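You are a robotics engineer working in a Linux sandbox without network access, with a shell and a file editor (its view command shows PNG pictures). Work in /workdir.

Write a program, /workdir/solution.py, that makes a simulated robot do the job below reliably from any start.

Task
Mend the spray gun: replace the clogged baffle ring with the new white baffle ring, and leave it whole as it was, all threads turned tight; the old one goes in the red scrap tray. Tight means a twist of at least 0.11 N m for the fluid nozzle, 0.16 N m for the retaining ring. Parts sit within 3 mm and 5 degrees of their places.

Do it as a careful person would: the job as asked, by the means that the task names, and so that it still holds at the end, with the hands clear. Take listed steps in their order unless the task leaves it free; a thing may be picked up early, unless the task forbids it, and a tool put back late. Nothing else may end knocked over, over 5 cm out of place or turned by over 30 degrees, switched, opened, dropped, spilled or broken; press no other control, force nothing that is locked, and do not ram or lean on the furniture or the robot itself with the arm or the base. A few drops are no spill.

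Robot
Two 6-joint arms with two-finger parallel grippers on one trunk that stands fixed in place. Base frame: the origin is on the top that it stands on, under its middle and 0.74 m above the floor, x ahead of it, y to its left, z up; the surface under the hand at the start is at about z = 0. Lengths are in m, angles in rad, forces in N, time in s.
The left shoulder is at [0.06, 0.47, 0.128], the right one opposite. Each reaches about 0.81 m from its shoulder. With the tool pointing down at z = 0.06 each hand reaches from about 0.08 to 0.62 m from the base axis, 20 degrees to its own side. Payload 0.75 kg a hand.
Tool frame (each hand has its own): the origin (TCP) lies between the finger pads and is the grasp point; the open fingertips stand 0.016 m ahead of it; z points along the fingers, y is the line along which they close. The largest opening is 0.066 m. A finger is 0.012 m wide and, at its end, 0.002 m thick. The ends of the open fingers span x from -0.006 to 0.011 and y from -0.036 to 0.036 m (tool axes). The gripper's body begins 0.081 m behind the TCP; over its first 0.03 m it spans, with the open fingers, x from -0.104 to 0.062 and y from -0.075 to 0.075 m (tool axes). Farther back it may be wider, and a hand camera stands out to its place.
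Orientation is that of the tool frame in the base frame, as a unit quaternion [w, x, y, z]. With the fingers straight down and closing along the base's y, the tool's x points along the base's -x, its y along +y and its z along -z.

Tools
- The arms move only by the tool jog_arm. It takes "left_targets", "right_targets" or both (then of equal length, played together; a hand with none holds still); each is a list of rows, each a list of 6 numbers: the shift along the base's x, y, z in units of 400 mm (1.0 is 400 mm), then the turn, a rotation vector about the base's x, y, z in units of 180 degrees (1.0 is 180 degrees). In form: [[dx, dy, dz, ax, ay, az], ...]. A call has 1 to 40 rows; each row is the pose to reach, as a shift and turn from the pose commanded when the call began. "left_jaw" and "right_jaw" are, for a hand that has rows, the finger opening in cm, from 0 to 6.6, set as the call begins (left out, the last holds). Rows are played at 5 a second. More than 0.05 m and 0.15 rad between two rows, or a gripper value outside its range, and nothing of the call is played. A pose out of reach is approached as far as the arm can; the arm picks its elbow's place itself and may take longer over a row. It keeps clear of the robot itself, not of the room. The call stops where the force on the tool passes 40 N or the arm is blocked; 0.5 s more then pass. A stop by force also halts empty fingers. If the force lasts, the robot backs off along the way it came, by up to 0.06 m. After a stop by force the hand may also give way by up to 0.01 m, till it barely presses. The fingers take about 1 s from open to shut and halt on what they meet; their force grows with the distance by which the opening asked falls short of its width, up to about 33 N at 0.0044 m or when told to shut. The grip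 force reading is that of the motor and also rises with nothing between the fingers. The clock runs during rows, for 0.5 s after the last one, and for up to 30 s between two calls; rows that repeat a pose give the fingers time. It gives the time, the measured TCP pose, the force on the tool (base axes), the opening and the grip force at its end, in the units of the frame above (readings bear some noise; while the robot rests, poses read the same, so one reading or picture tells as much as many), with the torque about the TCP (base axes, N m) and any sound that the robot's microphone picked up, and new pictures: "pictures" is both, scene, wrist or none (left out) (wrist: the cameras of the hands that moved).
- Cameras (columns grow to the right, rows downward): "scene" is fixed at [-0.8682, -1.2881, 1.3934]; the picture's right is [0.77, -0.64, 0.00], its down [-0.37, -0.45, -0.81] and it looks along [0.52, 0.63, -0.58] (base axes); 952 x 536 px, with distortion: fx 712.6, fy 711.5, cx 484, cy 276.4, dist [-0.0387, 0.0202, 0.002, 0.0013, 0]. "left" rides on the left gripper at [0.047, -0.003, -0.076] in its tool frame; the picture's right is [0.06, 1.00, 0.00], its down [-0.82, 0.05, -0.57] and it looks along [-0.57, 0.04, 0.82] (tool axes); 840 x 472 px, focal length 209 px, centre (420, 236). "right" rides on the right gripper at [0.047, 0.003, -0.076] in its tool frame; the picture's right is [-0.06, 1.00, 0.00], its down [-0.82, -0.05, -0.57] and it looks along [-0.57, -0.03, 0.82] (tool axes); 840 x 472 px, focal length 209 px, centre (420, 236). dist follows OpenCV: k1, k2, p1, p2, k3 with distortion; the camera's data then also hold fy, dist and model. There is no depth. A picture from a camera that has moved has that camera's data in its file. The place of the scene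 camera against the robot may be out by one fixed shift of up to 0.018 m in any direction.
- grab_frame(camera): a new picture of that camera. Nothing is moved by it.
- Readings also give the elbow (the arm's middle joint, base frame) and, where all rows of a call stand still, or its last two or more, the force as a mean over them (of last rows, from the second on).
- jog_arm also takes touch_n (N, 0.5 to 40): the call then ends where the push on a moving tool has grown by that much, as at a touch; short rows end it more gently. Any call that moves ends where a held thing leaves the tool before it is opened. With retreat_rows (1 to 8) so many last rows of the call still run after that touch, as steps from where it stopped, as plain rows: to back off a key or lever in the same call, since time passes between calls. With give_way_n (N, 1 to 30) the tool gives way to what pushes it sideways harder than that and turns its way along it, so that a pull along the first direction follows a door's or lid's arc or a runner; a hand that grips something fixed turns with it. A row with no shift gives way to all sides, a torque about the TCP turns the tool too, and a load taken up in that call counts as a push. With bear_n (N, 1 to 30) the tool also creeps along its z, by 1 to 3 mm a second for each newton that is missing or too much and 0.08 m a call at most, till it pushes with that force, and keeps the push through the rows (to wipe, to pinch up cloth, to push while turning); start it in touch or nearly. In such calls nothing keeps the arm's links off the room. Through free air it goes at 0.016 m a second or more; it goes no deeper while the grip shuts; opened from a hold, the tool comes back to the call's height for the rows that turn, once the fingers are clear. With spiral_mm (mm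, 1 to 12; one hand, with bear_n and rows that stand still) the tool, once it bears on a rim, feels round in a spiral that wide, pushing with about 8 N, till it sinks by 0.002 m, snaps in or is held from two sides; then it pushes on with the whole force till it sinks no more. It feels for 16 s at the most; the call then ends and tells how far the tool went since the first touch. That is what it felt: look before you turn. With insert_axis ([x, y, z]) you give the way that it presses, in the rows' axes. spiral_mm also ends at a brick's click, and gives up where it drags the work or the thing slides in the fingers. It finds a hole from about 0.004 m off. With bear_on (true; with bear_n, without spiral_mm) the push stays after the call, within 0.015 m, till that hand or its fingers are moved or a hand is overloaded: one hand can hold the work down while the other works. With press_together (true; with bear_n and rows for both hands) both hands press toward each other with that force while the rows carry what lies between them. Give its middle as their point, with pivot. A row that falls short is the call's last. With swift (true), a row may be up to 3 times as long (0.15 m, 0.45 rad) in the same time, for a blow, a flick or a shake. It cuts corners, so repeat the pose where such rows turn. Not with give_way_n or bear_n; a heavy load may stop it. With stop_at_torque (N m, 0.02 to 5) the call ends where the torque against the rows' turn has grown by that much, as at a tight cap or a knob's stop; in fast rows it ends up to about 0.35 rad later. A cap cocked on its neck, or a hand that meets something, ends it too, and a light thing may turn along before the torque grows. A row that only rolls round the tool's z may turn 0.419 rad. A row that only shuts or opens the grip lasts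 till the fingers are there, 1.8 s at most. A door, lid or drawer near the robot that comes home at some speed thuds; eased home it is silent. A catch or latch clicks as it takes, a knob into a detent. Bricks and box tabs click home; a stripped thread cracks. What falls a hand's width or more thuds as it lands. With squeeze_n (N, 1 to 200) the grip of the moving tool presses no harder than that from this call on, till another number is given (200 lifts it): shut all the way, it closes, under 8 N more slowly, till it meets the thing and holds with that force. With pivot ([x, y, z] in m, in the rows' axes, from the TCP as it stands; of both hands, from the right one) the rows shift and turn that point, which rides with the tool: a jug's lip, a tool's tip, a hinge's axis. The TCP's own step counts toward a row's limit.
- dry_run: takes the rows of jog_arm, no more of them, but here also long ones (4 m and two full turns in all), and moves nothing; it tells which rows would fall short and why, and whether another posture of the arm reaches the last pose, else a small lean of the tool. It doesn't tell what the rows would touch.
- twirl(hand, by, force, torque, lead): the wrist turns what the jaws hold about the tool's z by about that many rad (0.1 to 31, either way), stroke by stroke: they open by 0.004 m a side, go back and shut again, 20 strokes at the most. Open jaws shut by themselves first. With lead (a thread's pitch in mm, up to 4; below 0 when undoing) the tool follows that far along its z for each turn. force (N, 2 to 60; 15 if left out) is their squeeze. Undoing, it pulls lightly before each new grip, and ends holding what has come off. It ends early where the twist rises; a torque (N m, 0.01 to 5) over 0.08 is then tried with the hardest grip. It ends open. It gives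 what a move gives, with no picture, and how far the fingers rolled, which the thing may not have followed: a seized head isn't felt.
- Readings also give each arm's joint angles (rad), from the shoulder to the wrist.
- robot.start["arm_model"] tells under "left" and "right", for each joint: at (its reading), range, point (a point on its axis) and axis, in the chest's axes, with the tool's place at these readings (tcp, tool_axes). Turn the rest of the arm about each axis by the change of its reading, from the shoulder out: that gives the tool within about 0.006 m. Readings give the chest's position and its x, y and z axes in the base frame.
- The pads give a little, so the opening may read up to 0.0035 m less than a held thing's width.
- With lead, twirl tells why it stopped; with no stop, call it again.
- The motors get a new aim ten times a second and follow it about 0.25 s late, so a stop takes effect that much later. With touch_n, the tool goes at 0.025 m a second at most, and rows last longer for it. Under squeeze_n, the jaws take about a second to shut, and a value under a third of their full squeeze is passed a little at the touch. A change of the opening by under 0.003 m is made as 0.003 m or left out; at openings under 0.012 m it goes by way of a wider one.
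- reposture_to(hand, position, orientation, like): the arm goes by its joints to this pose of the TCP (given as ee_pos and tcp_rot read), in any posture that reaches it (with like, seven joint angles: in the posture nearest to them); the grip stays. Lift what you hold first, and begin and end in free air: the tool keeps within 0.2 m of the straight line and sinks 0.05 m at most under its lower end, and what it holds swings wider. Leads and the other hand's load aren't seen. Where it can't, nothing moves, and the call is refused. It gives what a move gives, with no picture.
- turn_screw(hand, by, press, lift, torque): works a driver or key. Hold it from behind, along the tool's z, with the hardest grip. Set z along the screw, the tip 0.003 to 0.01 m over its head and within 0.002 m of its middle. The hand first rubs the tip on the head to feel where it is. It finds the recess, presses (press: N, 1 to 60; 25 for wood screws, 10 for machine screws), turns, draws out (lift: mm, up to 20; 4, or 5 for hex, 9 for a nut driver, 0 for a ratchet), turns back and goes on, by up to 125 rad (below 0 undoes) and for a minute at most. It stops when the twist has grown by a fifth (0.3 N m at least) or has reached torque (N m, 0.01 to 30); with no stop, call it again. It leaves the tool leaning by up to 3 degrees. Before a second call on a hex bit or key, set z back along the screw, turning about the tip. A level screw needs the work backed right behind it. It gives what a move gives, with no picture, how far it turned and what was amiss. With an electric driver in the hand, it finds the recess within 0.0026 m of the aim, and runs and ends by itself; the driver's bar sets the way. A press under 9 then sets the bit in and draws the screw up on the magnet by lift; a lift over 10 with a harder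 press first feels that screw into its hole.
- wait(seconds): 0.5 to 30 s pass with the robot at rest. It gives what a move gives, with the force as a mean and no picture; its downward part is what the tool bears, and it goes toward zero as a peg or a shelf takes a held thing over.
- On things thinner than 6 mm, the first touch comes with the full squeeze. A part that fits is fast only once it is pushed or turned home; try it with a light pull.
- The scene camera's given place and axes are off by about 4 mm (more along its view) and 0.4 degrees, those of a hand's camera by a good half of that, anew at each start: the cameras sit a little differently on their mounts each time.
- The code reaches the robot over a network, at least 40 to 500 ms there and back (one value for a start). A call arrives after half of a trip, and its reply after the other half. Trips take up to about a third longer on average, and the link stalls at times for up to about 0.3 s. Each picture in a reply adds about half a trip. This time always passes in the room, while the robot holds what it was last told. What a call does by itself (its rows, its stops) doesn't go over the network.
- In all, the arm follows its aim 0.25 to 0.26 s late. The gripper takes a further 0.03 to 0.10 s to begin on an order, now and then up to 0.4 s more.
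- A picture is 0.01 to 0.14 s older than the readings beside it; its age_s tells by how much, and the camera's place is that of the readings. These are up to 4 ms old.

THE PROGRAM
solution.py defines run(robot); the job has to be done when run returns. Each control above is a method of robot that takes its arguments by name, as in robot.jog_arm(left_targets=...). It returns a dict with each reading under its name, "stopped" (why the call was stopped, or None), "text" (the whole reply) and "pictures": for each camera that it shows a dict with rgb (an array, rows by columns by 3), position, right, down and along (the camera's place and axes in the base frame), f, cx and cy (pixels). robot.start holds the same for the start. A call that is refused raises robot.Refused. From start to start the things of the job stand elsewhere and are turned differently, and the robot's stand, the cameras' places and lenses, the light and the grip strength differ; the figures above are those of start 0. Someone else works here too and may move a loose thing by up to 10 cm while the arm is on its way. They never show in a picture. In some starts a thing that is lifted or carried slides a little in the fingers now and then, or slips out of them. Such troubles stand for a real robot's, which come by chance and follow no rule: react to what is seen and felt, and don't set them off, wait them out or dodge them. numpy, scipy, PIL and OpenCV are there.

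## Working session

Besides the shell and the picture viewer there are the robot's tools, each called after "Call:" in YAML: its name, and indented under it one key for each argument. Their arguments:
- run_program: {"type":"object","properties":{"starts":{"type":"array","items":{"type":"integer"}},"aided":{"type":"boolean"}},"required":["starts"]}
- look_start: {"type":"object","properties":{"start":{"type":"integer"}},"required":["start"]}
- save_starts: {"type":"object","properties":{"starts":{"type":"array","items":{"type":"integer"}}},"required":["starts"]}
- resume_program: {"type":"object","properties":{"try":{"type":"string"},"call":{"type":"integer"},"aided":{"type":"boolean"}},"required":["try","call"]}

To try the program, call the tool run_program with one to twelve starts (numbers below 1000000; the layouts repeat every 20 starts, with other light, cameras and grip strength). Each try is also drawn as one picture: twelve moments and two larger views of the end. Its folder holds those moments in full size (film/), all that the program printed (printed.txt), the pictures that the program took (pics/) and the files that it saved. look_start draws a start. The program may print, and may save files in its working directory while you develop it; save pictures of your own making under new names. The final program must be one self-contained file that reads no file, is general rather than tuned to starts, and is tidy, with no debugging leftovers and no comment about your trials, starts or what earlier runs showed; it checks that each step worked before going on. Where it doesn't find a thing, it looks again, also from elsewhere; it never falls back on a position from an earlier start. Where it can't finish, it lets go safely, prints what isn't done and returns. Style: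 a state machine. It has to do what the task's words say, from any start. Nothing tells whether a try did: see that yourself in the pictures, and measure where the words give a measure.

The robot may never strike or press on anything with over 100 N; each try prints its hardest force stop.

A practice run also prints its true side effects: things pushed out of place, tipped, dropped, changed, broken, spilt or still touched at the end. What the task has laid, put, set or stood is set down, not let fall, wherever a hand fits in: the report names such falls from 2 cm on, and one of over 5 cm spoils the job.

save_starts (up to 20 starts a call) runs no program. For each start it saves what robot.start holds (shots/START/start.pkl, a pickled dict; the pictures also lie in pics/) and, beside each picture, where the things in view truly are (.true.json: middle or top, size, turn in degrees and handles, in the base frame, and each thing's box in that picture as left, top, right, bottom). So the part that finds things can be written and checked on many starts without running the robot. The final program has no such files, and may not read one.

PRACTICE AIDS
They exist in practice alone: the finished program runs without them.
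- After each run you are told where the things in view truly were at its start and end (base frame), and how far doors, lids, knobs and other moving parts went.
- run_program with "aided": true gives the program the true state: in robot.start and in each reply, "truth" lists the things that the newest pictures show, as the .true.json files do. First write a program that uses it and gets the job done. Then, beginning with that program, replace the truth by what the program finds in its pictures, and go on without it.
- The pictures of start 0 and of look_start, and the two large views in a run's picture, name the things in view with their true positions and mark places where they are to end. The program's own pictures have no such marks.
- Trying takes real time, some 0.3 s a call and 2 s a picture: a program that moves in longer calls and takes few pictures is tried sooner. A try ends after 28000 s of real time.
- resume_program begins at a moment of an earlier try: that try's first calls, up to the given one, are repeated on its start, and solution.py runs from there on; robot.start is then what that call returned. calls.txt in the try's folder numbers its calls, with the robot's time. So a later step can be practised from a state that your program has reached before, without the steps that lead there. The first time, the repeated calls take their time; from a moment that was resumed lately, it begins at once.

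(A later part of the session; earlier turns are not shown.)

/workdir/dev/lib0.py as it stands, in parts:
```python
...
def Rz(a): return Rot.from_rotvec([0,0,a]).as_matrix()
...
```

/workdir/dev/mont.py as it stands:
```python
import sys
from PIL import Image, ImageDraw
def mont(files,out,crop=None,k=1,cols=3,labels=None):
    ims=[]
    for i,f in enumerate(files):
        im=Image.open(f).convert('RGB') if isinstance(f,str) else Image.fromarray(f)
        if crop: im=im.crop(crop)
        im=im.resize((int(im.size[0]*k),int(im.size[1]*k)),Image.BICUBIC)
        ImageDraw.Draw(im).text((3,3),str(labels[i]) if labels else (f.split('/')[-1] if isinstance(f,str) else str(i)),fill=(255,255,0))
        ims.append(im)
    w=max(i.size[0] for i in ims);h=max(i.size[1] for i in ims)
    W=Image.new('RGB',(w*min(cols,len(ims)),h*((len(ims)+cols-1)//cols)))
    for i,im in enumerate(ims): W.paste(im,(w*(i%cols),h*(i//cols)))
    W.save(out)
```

View /workdir/v/a.png

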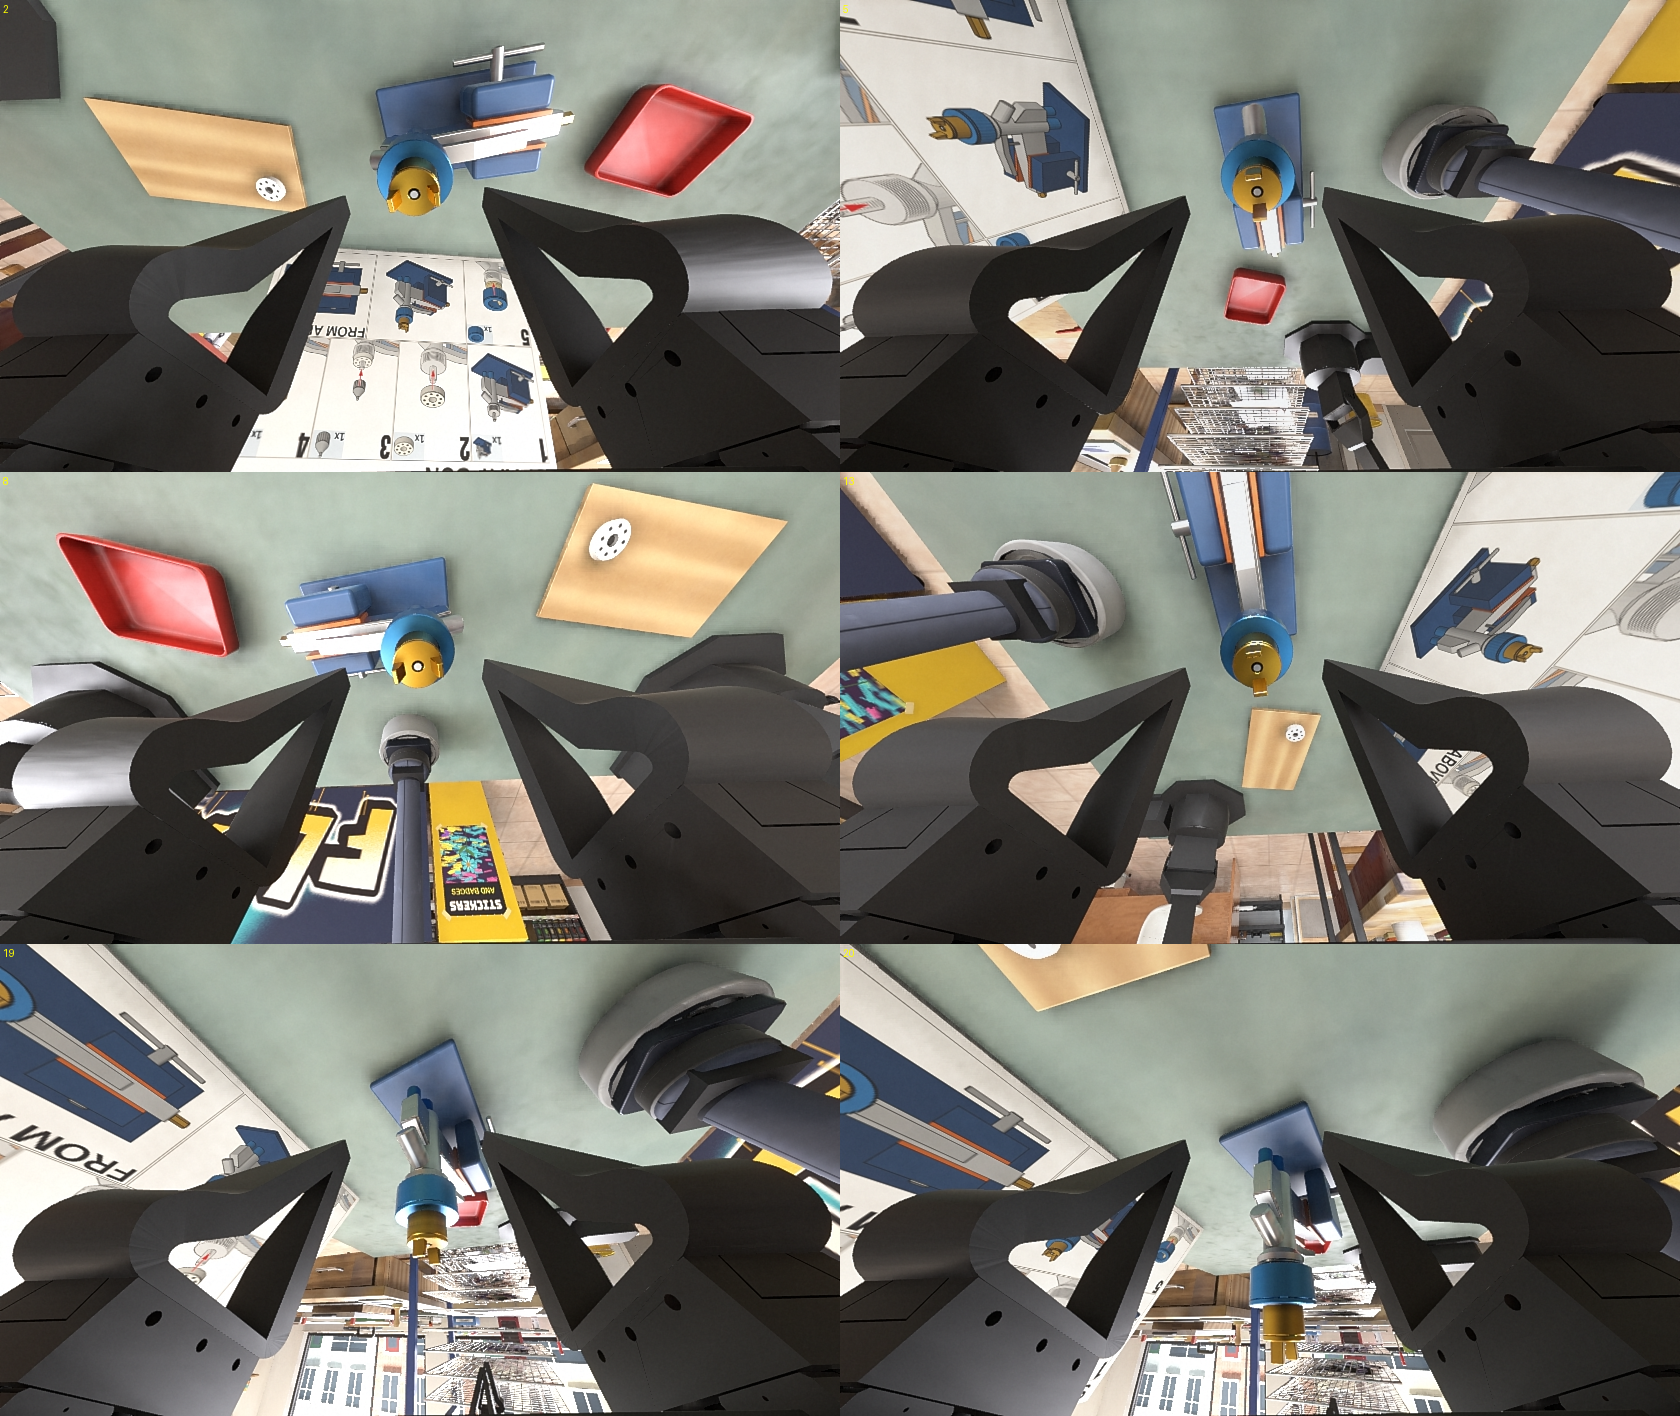

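View /workdir/v/b.png

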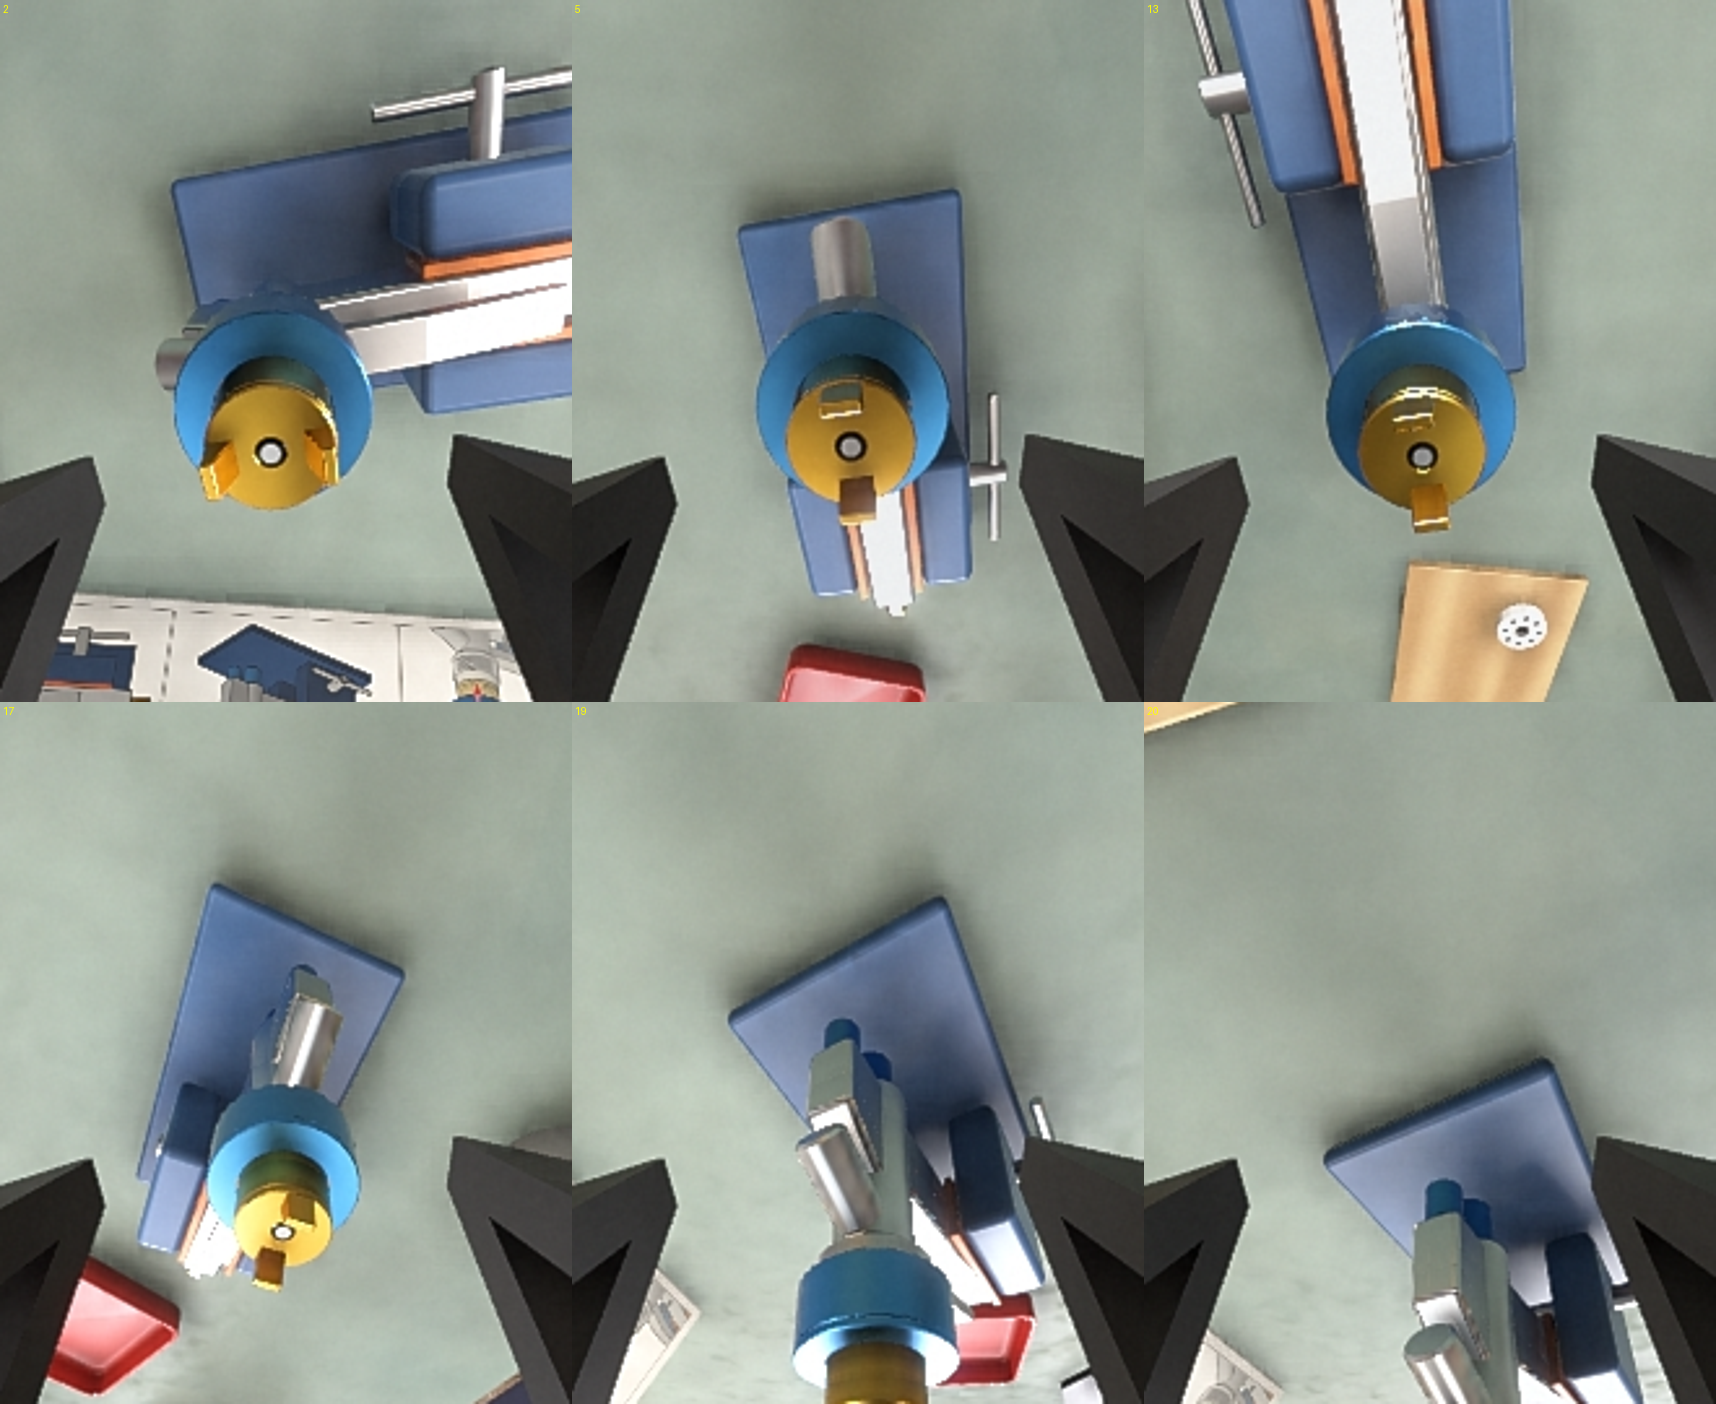

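```bash
cd /workdir; cat > dev/tri.py <<'E'
import sys,pickle,numpy as np,cv2
sys.path.insert(0,'dev')
from mont import *
from lib0 import *
L=[d for d in pickle.load(open('runs/003_start9/log.pkl','rb')) if d['tag']!='start' and d['pictures']]
g=np.array([0.21,-0.021,0]);Rg=Rz(np.radians(-83))
def proj(p,X):
    c=(X-p['position'])@np.array([p['right'],p['down'],p['along']]).T
    return c[:,:2]/c[:,2:]*p['f']+[p['cx']-.5,p['cy']-.5]
def box(x0,x1,y0,y1,z0,z1):
    P=np.array([[x,y,z] for x in(x0,x1) for y in (y0,y1) for z in (z0,z1)])
    return [P[[i,i^b]] for i in range(8) for b in (1,2,4) if i<i^b]
def circ(r,z): 
    a=np.linspace(0,2*np.pi,40);return [np.c_[r*np.cos(a),r*np.sin(a),z+0*a]]
lines=[l@Rg.T+g for l in box(-.14,.04,-.05,.05,0,.012)+circ(.0235,.161)+circ(.0235,.137)+circ(.014,.18)]
lines+=[l@Rz(np.radians(-99)).T+[0.238,-0.293,0] for l in box(-.11,.11,-.06,.06,0,.014)]
out=[];idx=[0,2,5,8,13,19]
for i in idx:
    p=L[i]['pictures']['right'];im=cv2.resize(p['rgb'][:300],None,fx=2,fy=2,interpolation=cv2.INTER_CUBIC)
    for l in lines:
        cv2.polylines(im,[((proj(p,l)*2+.5)*16).astype(np.int32)],False,(255,0,255),1,cv2.LINE_AA,4)
    out.append(im[:,400:1300])
mont(out,'v/a.png',None,1,2,idx)
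E
python3 dev/tri.py
```

```text
(no output)
```

View /workdir/v/a.png

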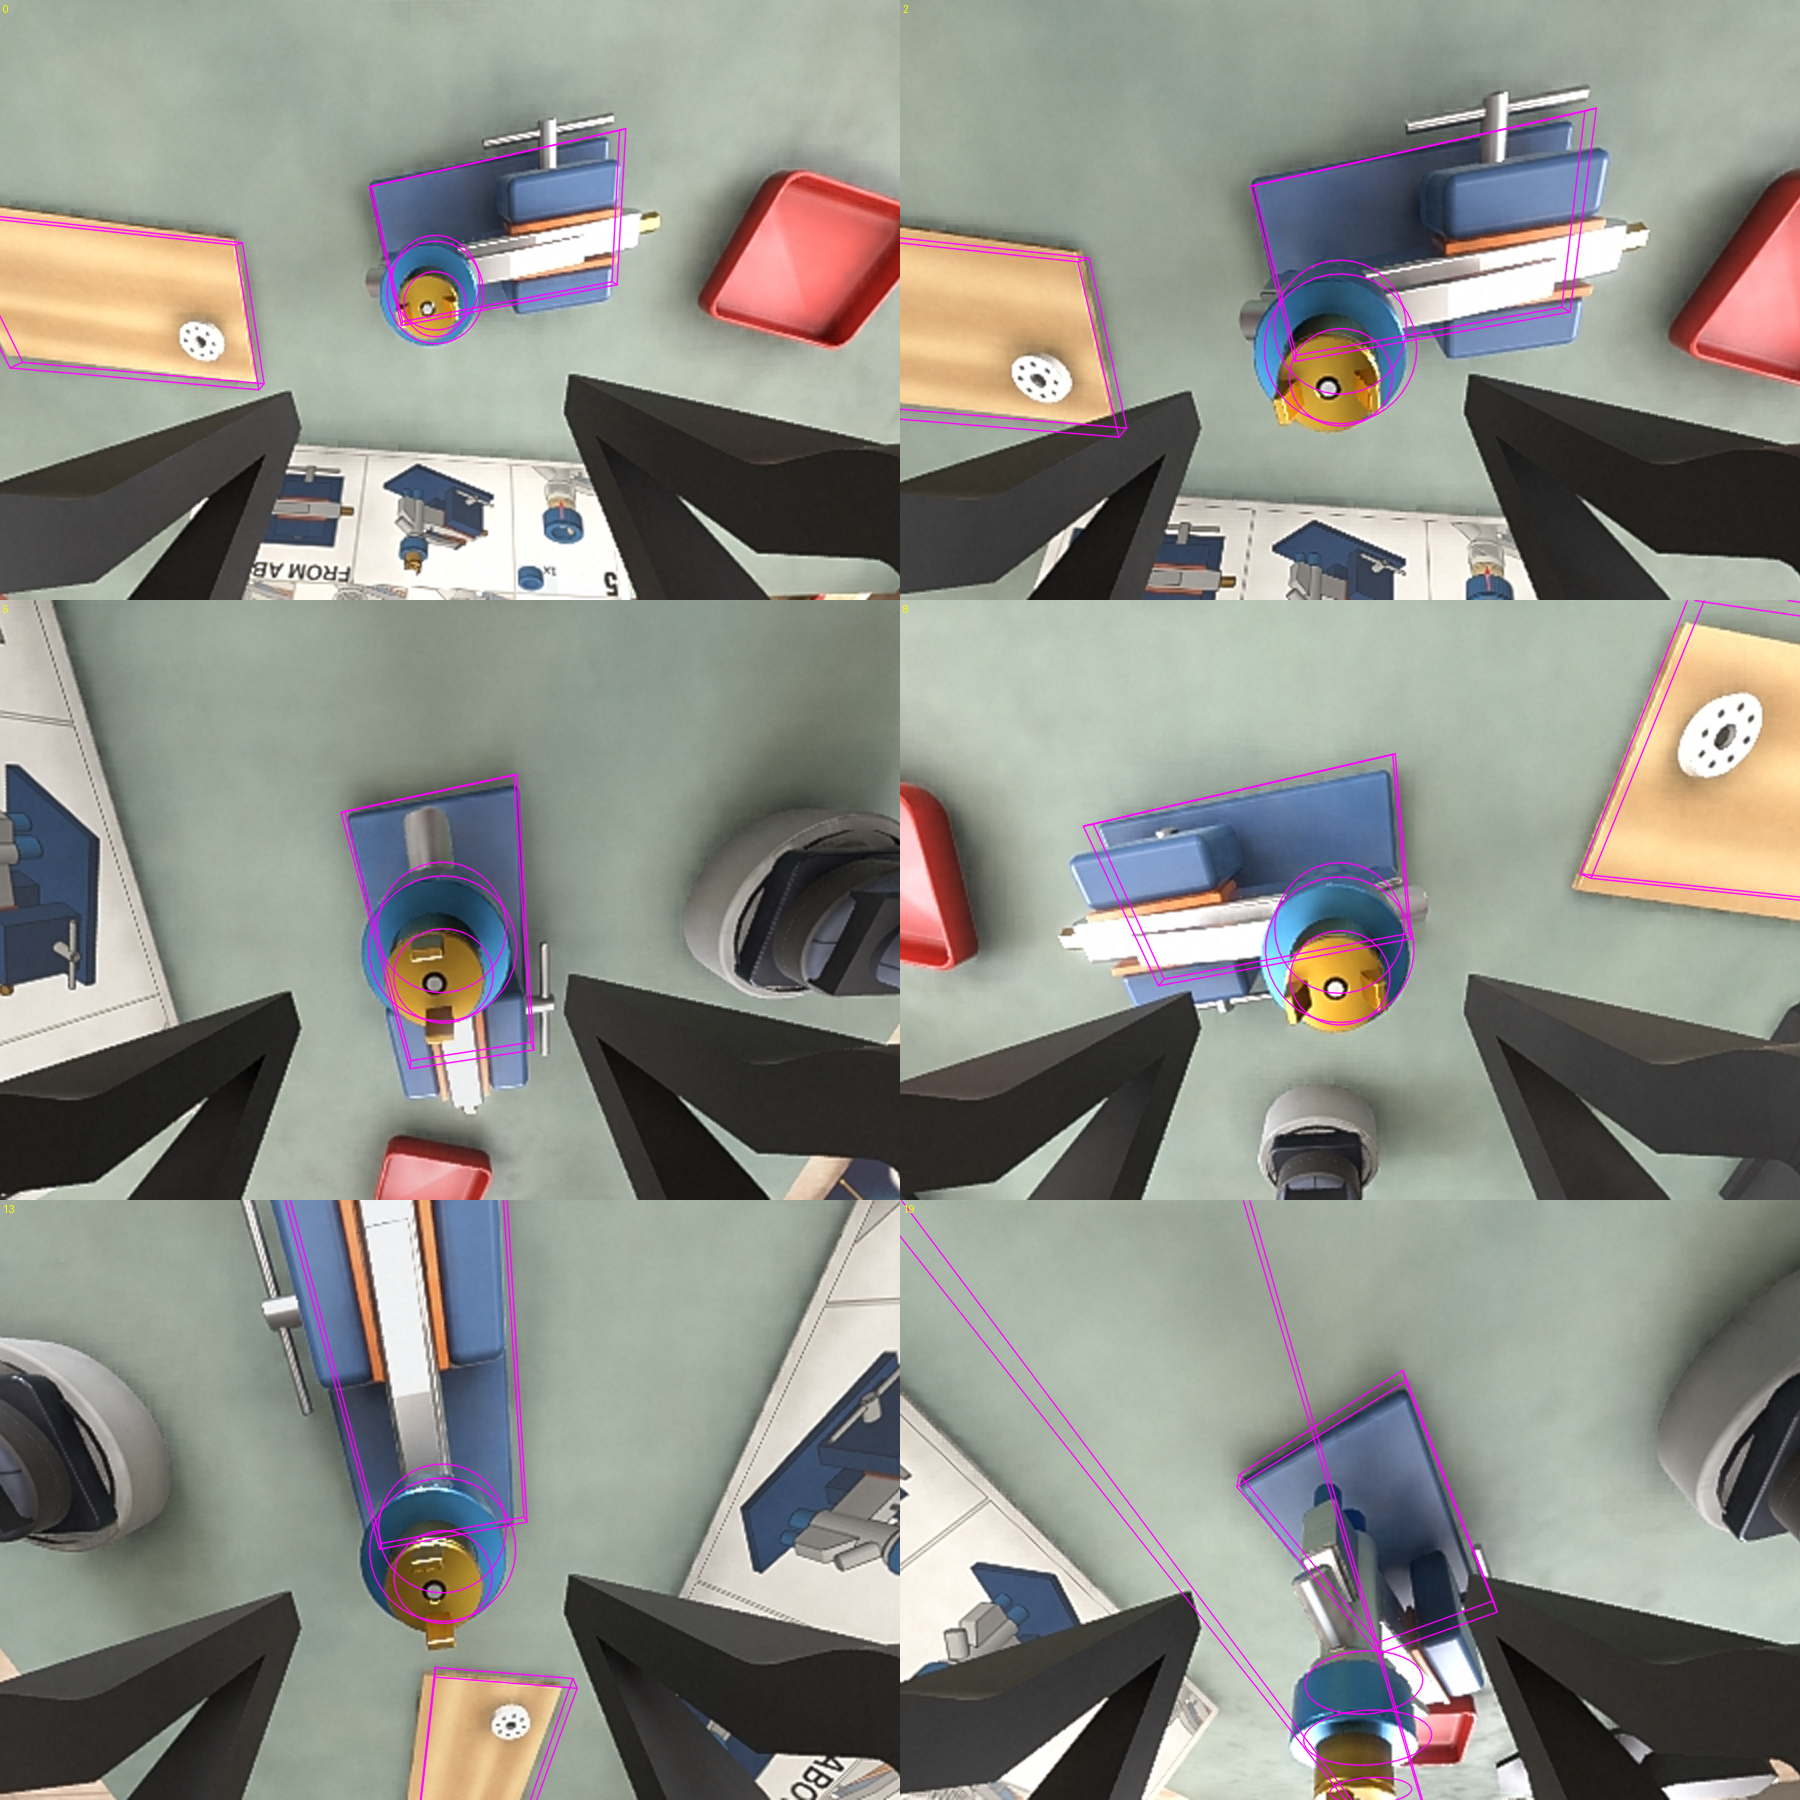

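```bash
cd /workdir; python3 - <<'E'
import pickle,numpy as np,json,cv2
# colours of the materials over the starts
for s in range(20):
    d=pickle.load(open(f'shots/{s}/start.pkl','rb'))
    o=f'{s:2d}'
    for c in ['right','left']:
        im=d['pictures'][c]['rgb']
        top=im[20:180,250:600].reshape(-1,3).astype(float)
        g=top[(top[:,1]>=top[:,0]-3)&(top[:,1]>=top[:,2])]
        m=np.median(g,0)
        o+=f' {c} table {m} {np.round(m/m[1],2)} frac {len(g)/len(top):.2f} finger {np.median(im[300:330,20:100].reshape(-1,3),0)}'
    print(o)
E
```

```text
 0 right table [109. 115. 101.] [0.95 1.   0.88] frac 0.54 finger [37. 33. 30.] left table [164. 169. 147.] [0.97 1.   0.87] frac 0.65 finger [42. 36. 32.]
 1 right table [139. 145. 126.] [0.96 1.   0.87] frac 0.52 finger [45. 40. 36.] left table [146. 145. 126.] [1.01 1.   0.87] frac 0.29 finger [42. 35. 31.]
 2 right table [155. 163. 142.] [0.95 1.   0.87] frac 0.65 finger [60. 53. 46.] left table [162. 166. 140.] [0.98 1.   0.84] frac 0.70 finger [48. 44. 39.]
 3 right table [119. 125. 108.] [0.95 1.   0.86] frac 0.58 finger [34. 31. 28.] left table [148. 158. 138.] [0.94 1.   0.87] frac 0.63 finger [46. 42. 37.]
 4 right table [158. 161. 138.] [0.98 1.   0.86] frac 0.65 finger [56. 49. 43.] left table [205. 214. 187.] [0.96 1.   0.87] frac 0.69 finger [61. 55. 48.]
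 5 right table [144. 152. 137.] [0.95 1.   0.9 ] frac 0.66 finger [48. 44. 41.] left table [158. 170. 155.] [0.93 1.   0.91] frac 0.69 finger [46. 45. 43.]
 6 right table [117. 124. 108.] [0.94 1.   0.87] frac 0.64 finger [27. 24. 22.] left table [110. 117. 105.] [0.94 1.   0.9 ] frac 0.62 finger [33. 31. 28.]
 7 right table [127. 129. 113.] [0.98 1.   0.88] frac 0.55 finger [46. 40. 37.] left table [132. 135. 114.] [0.98 1.   0.84] frac 0.66 finger [36. 32. 29.]
 8 right table [106. 113.  97.] [0.94 1.   0.86] frac 0.51 finger [37. 33. 29.] left table [130. 137. 118.] [0.95 1.   0.86] frac 0.58 finger [37.  35.  31.5]
 9 right table [150. 160. 147.] [0.94 1.   0.92] frac 0.59 finger [46. 42. 41.] left table [171. 179. 163.] [0.96 1.   0.91] frac 0.61 finger [47. 45. 42.]
10 right table [141. 154. 142.] [0.92 1.   0.92] frac 0.54 finger [69. 69. 69.] left table [136. 147. 132.] [0.93 1.   0.9 ] frac 0.59 finger [39. 38. 36.]
11 right table [170. 178. 160.] [0.96 1.   0.9 ] frac 0.67 finger [68. 62. 58.] left table [147. 158. 138.] [0.93 1.   0.87] frac 0.71 finger [41. 37. 32.]
12 right table [125. 130. 112.] [0.96 1.   0.86] frac 0.62 finger [37. 34. 31.] left table [152. 151. 129.] [1.01 1.   0.85] frac 0.45 finger [41. 36. 33.]
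13 right table [121. 127. 106.] [0.95 1.   0.83] frac 0.68 finger [64. 60. 55.] left table [134. 136. 123.] [0.99 1.   0.9 ] frac 0.69 finger [33. 28. 27.]
14 right table [148. 152. 125.] [0.97 1.   0.82] frac 0.60 finger [48. 43. 36.] left table [150. 155. 130.] [0.97 1.   0.84] frac 0.69 finger [103.  90.  75.]
15 right table [178. 188. 166.] [0.95 1.   0.88] frac 0.67 finger [50. 46. 41.] left table [168. 185. 167.] [0.91 1.   0.9 ] frac 0.72 finger [55. 55. 53.]
16 right table [167. 176. 156.] [0.95 1.   0.89] frac 0.65 finger [51. 47. 44.] left table [179. 190. 167.] [0.94 1.   0.88] frac 0.80 finger [45. 41. 36.]
17 right table [170. 169. 144.] [1.01 1.   0.85] frac 0.58 finger [57. 48. 43.] left table [163. 164. 147.] [0.99 1.   0.9 ] frac 0.69 finger [43. 37. 34.]
18 right table [126. 137. 124.] [0.92 1.   0.91] frac 0.51 finger [44. 41. 40.] left table [145. 152. 140.] [0.95 1.   0.92] frac 0.61 finger [46. 43. 43.]
19 right table [88. 96. 89.] [0.92 1.   0.93] frac 0.61 finger [25. 23. 22.] left table [ 91. 100.  94.] [0.91 1.   0.94] frac 0.59 finger [25. 25. 25.]
```

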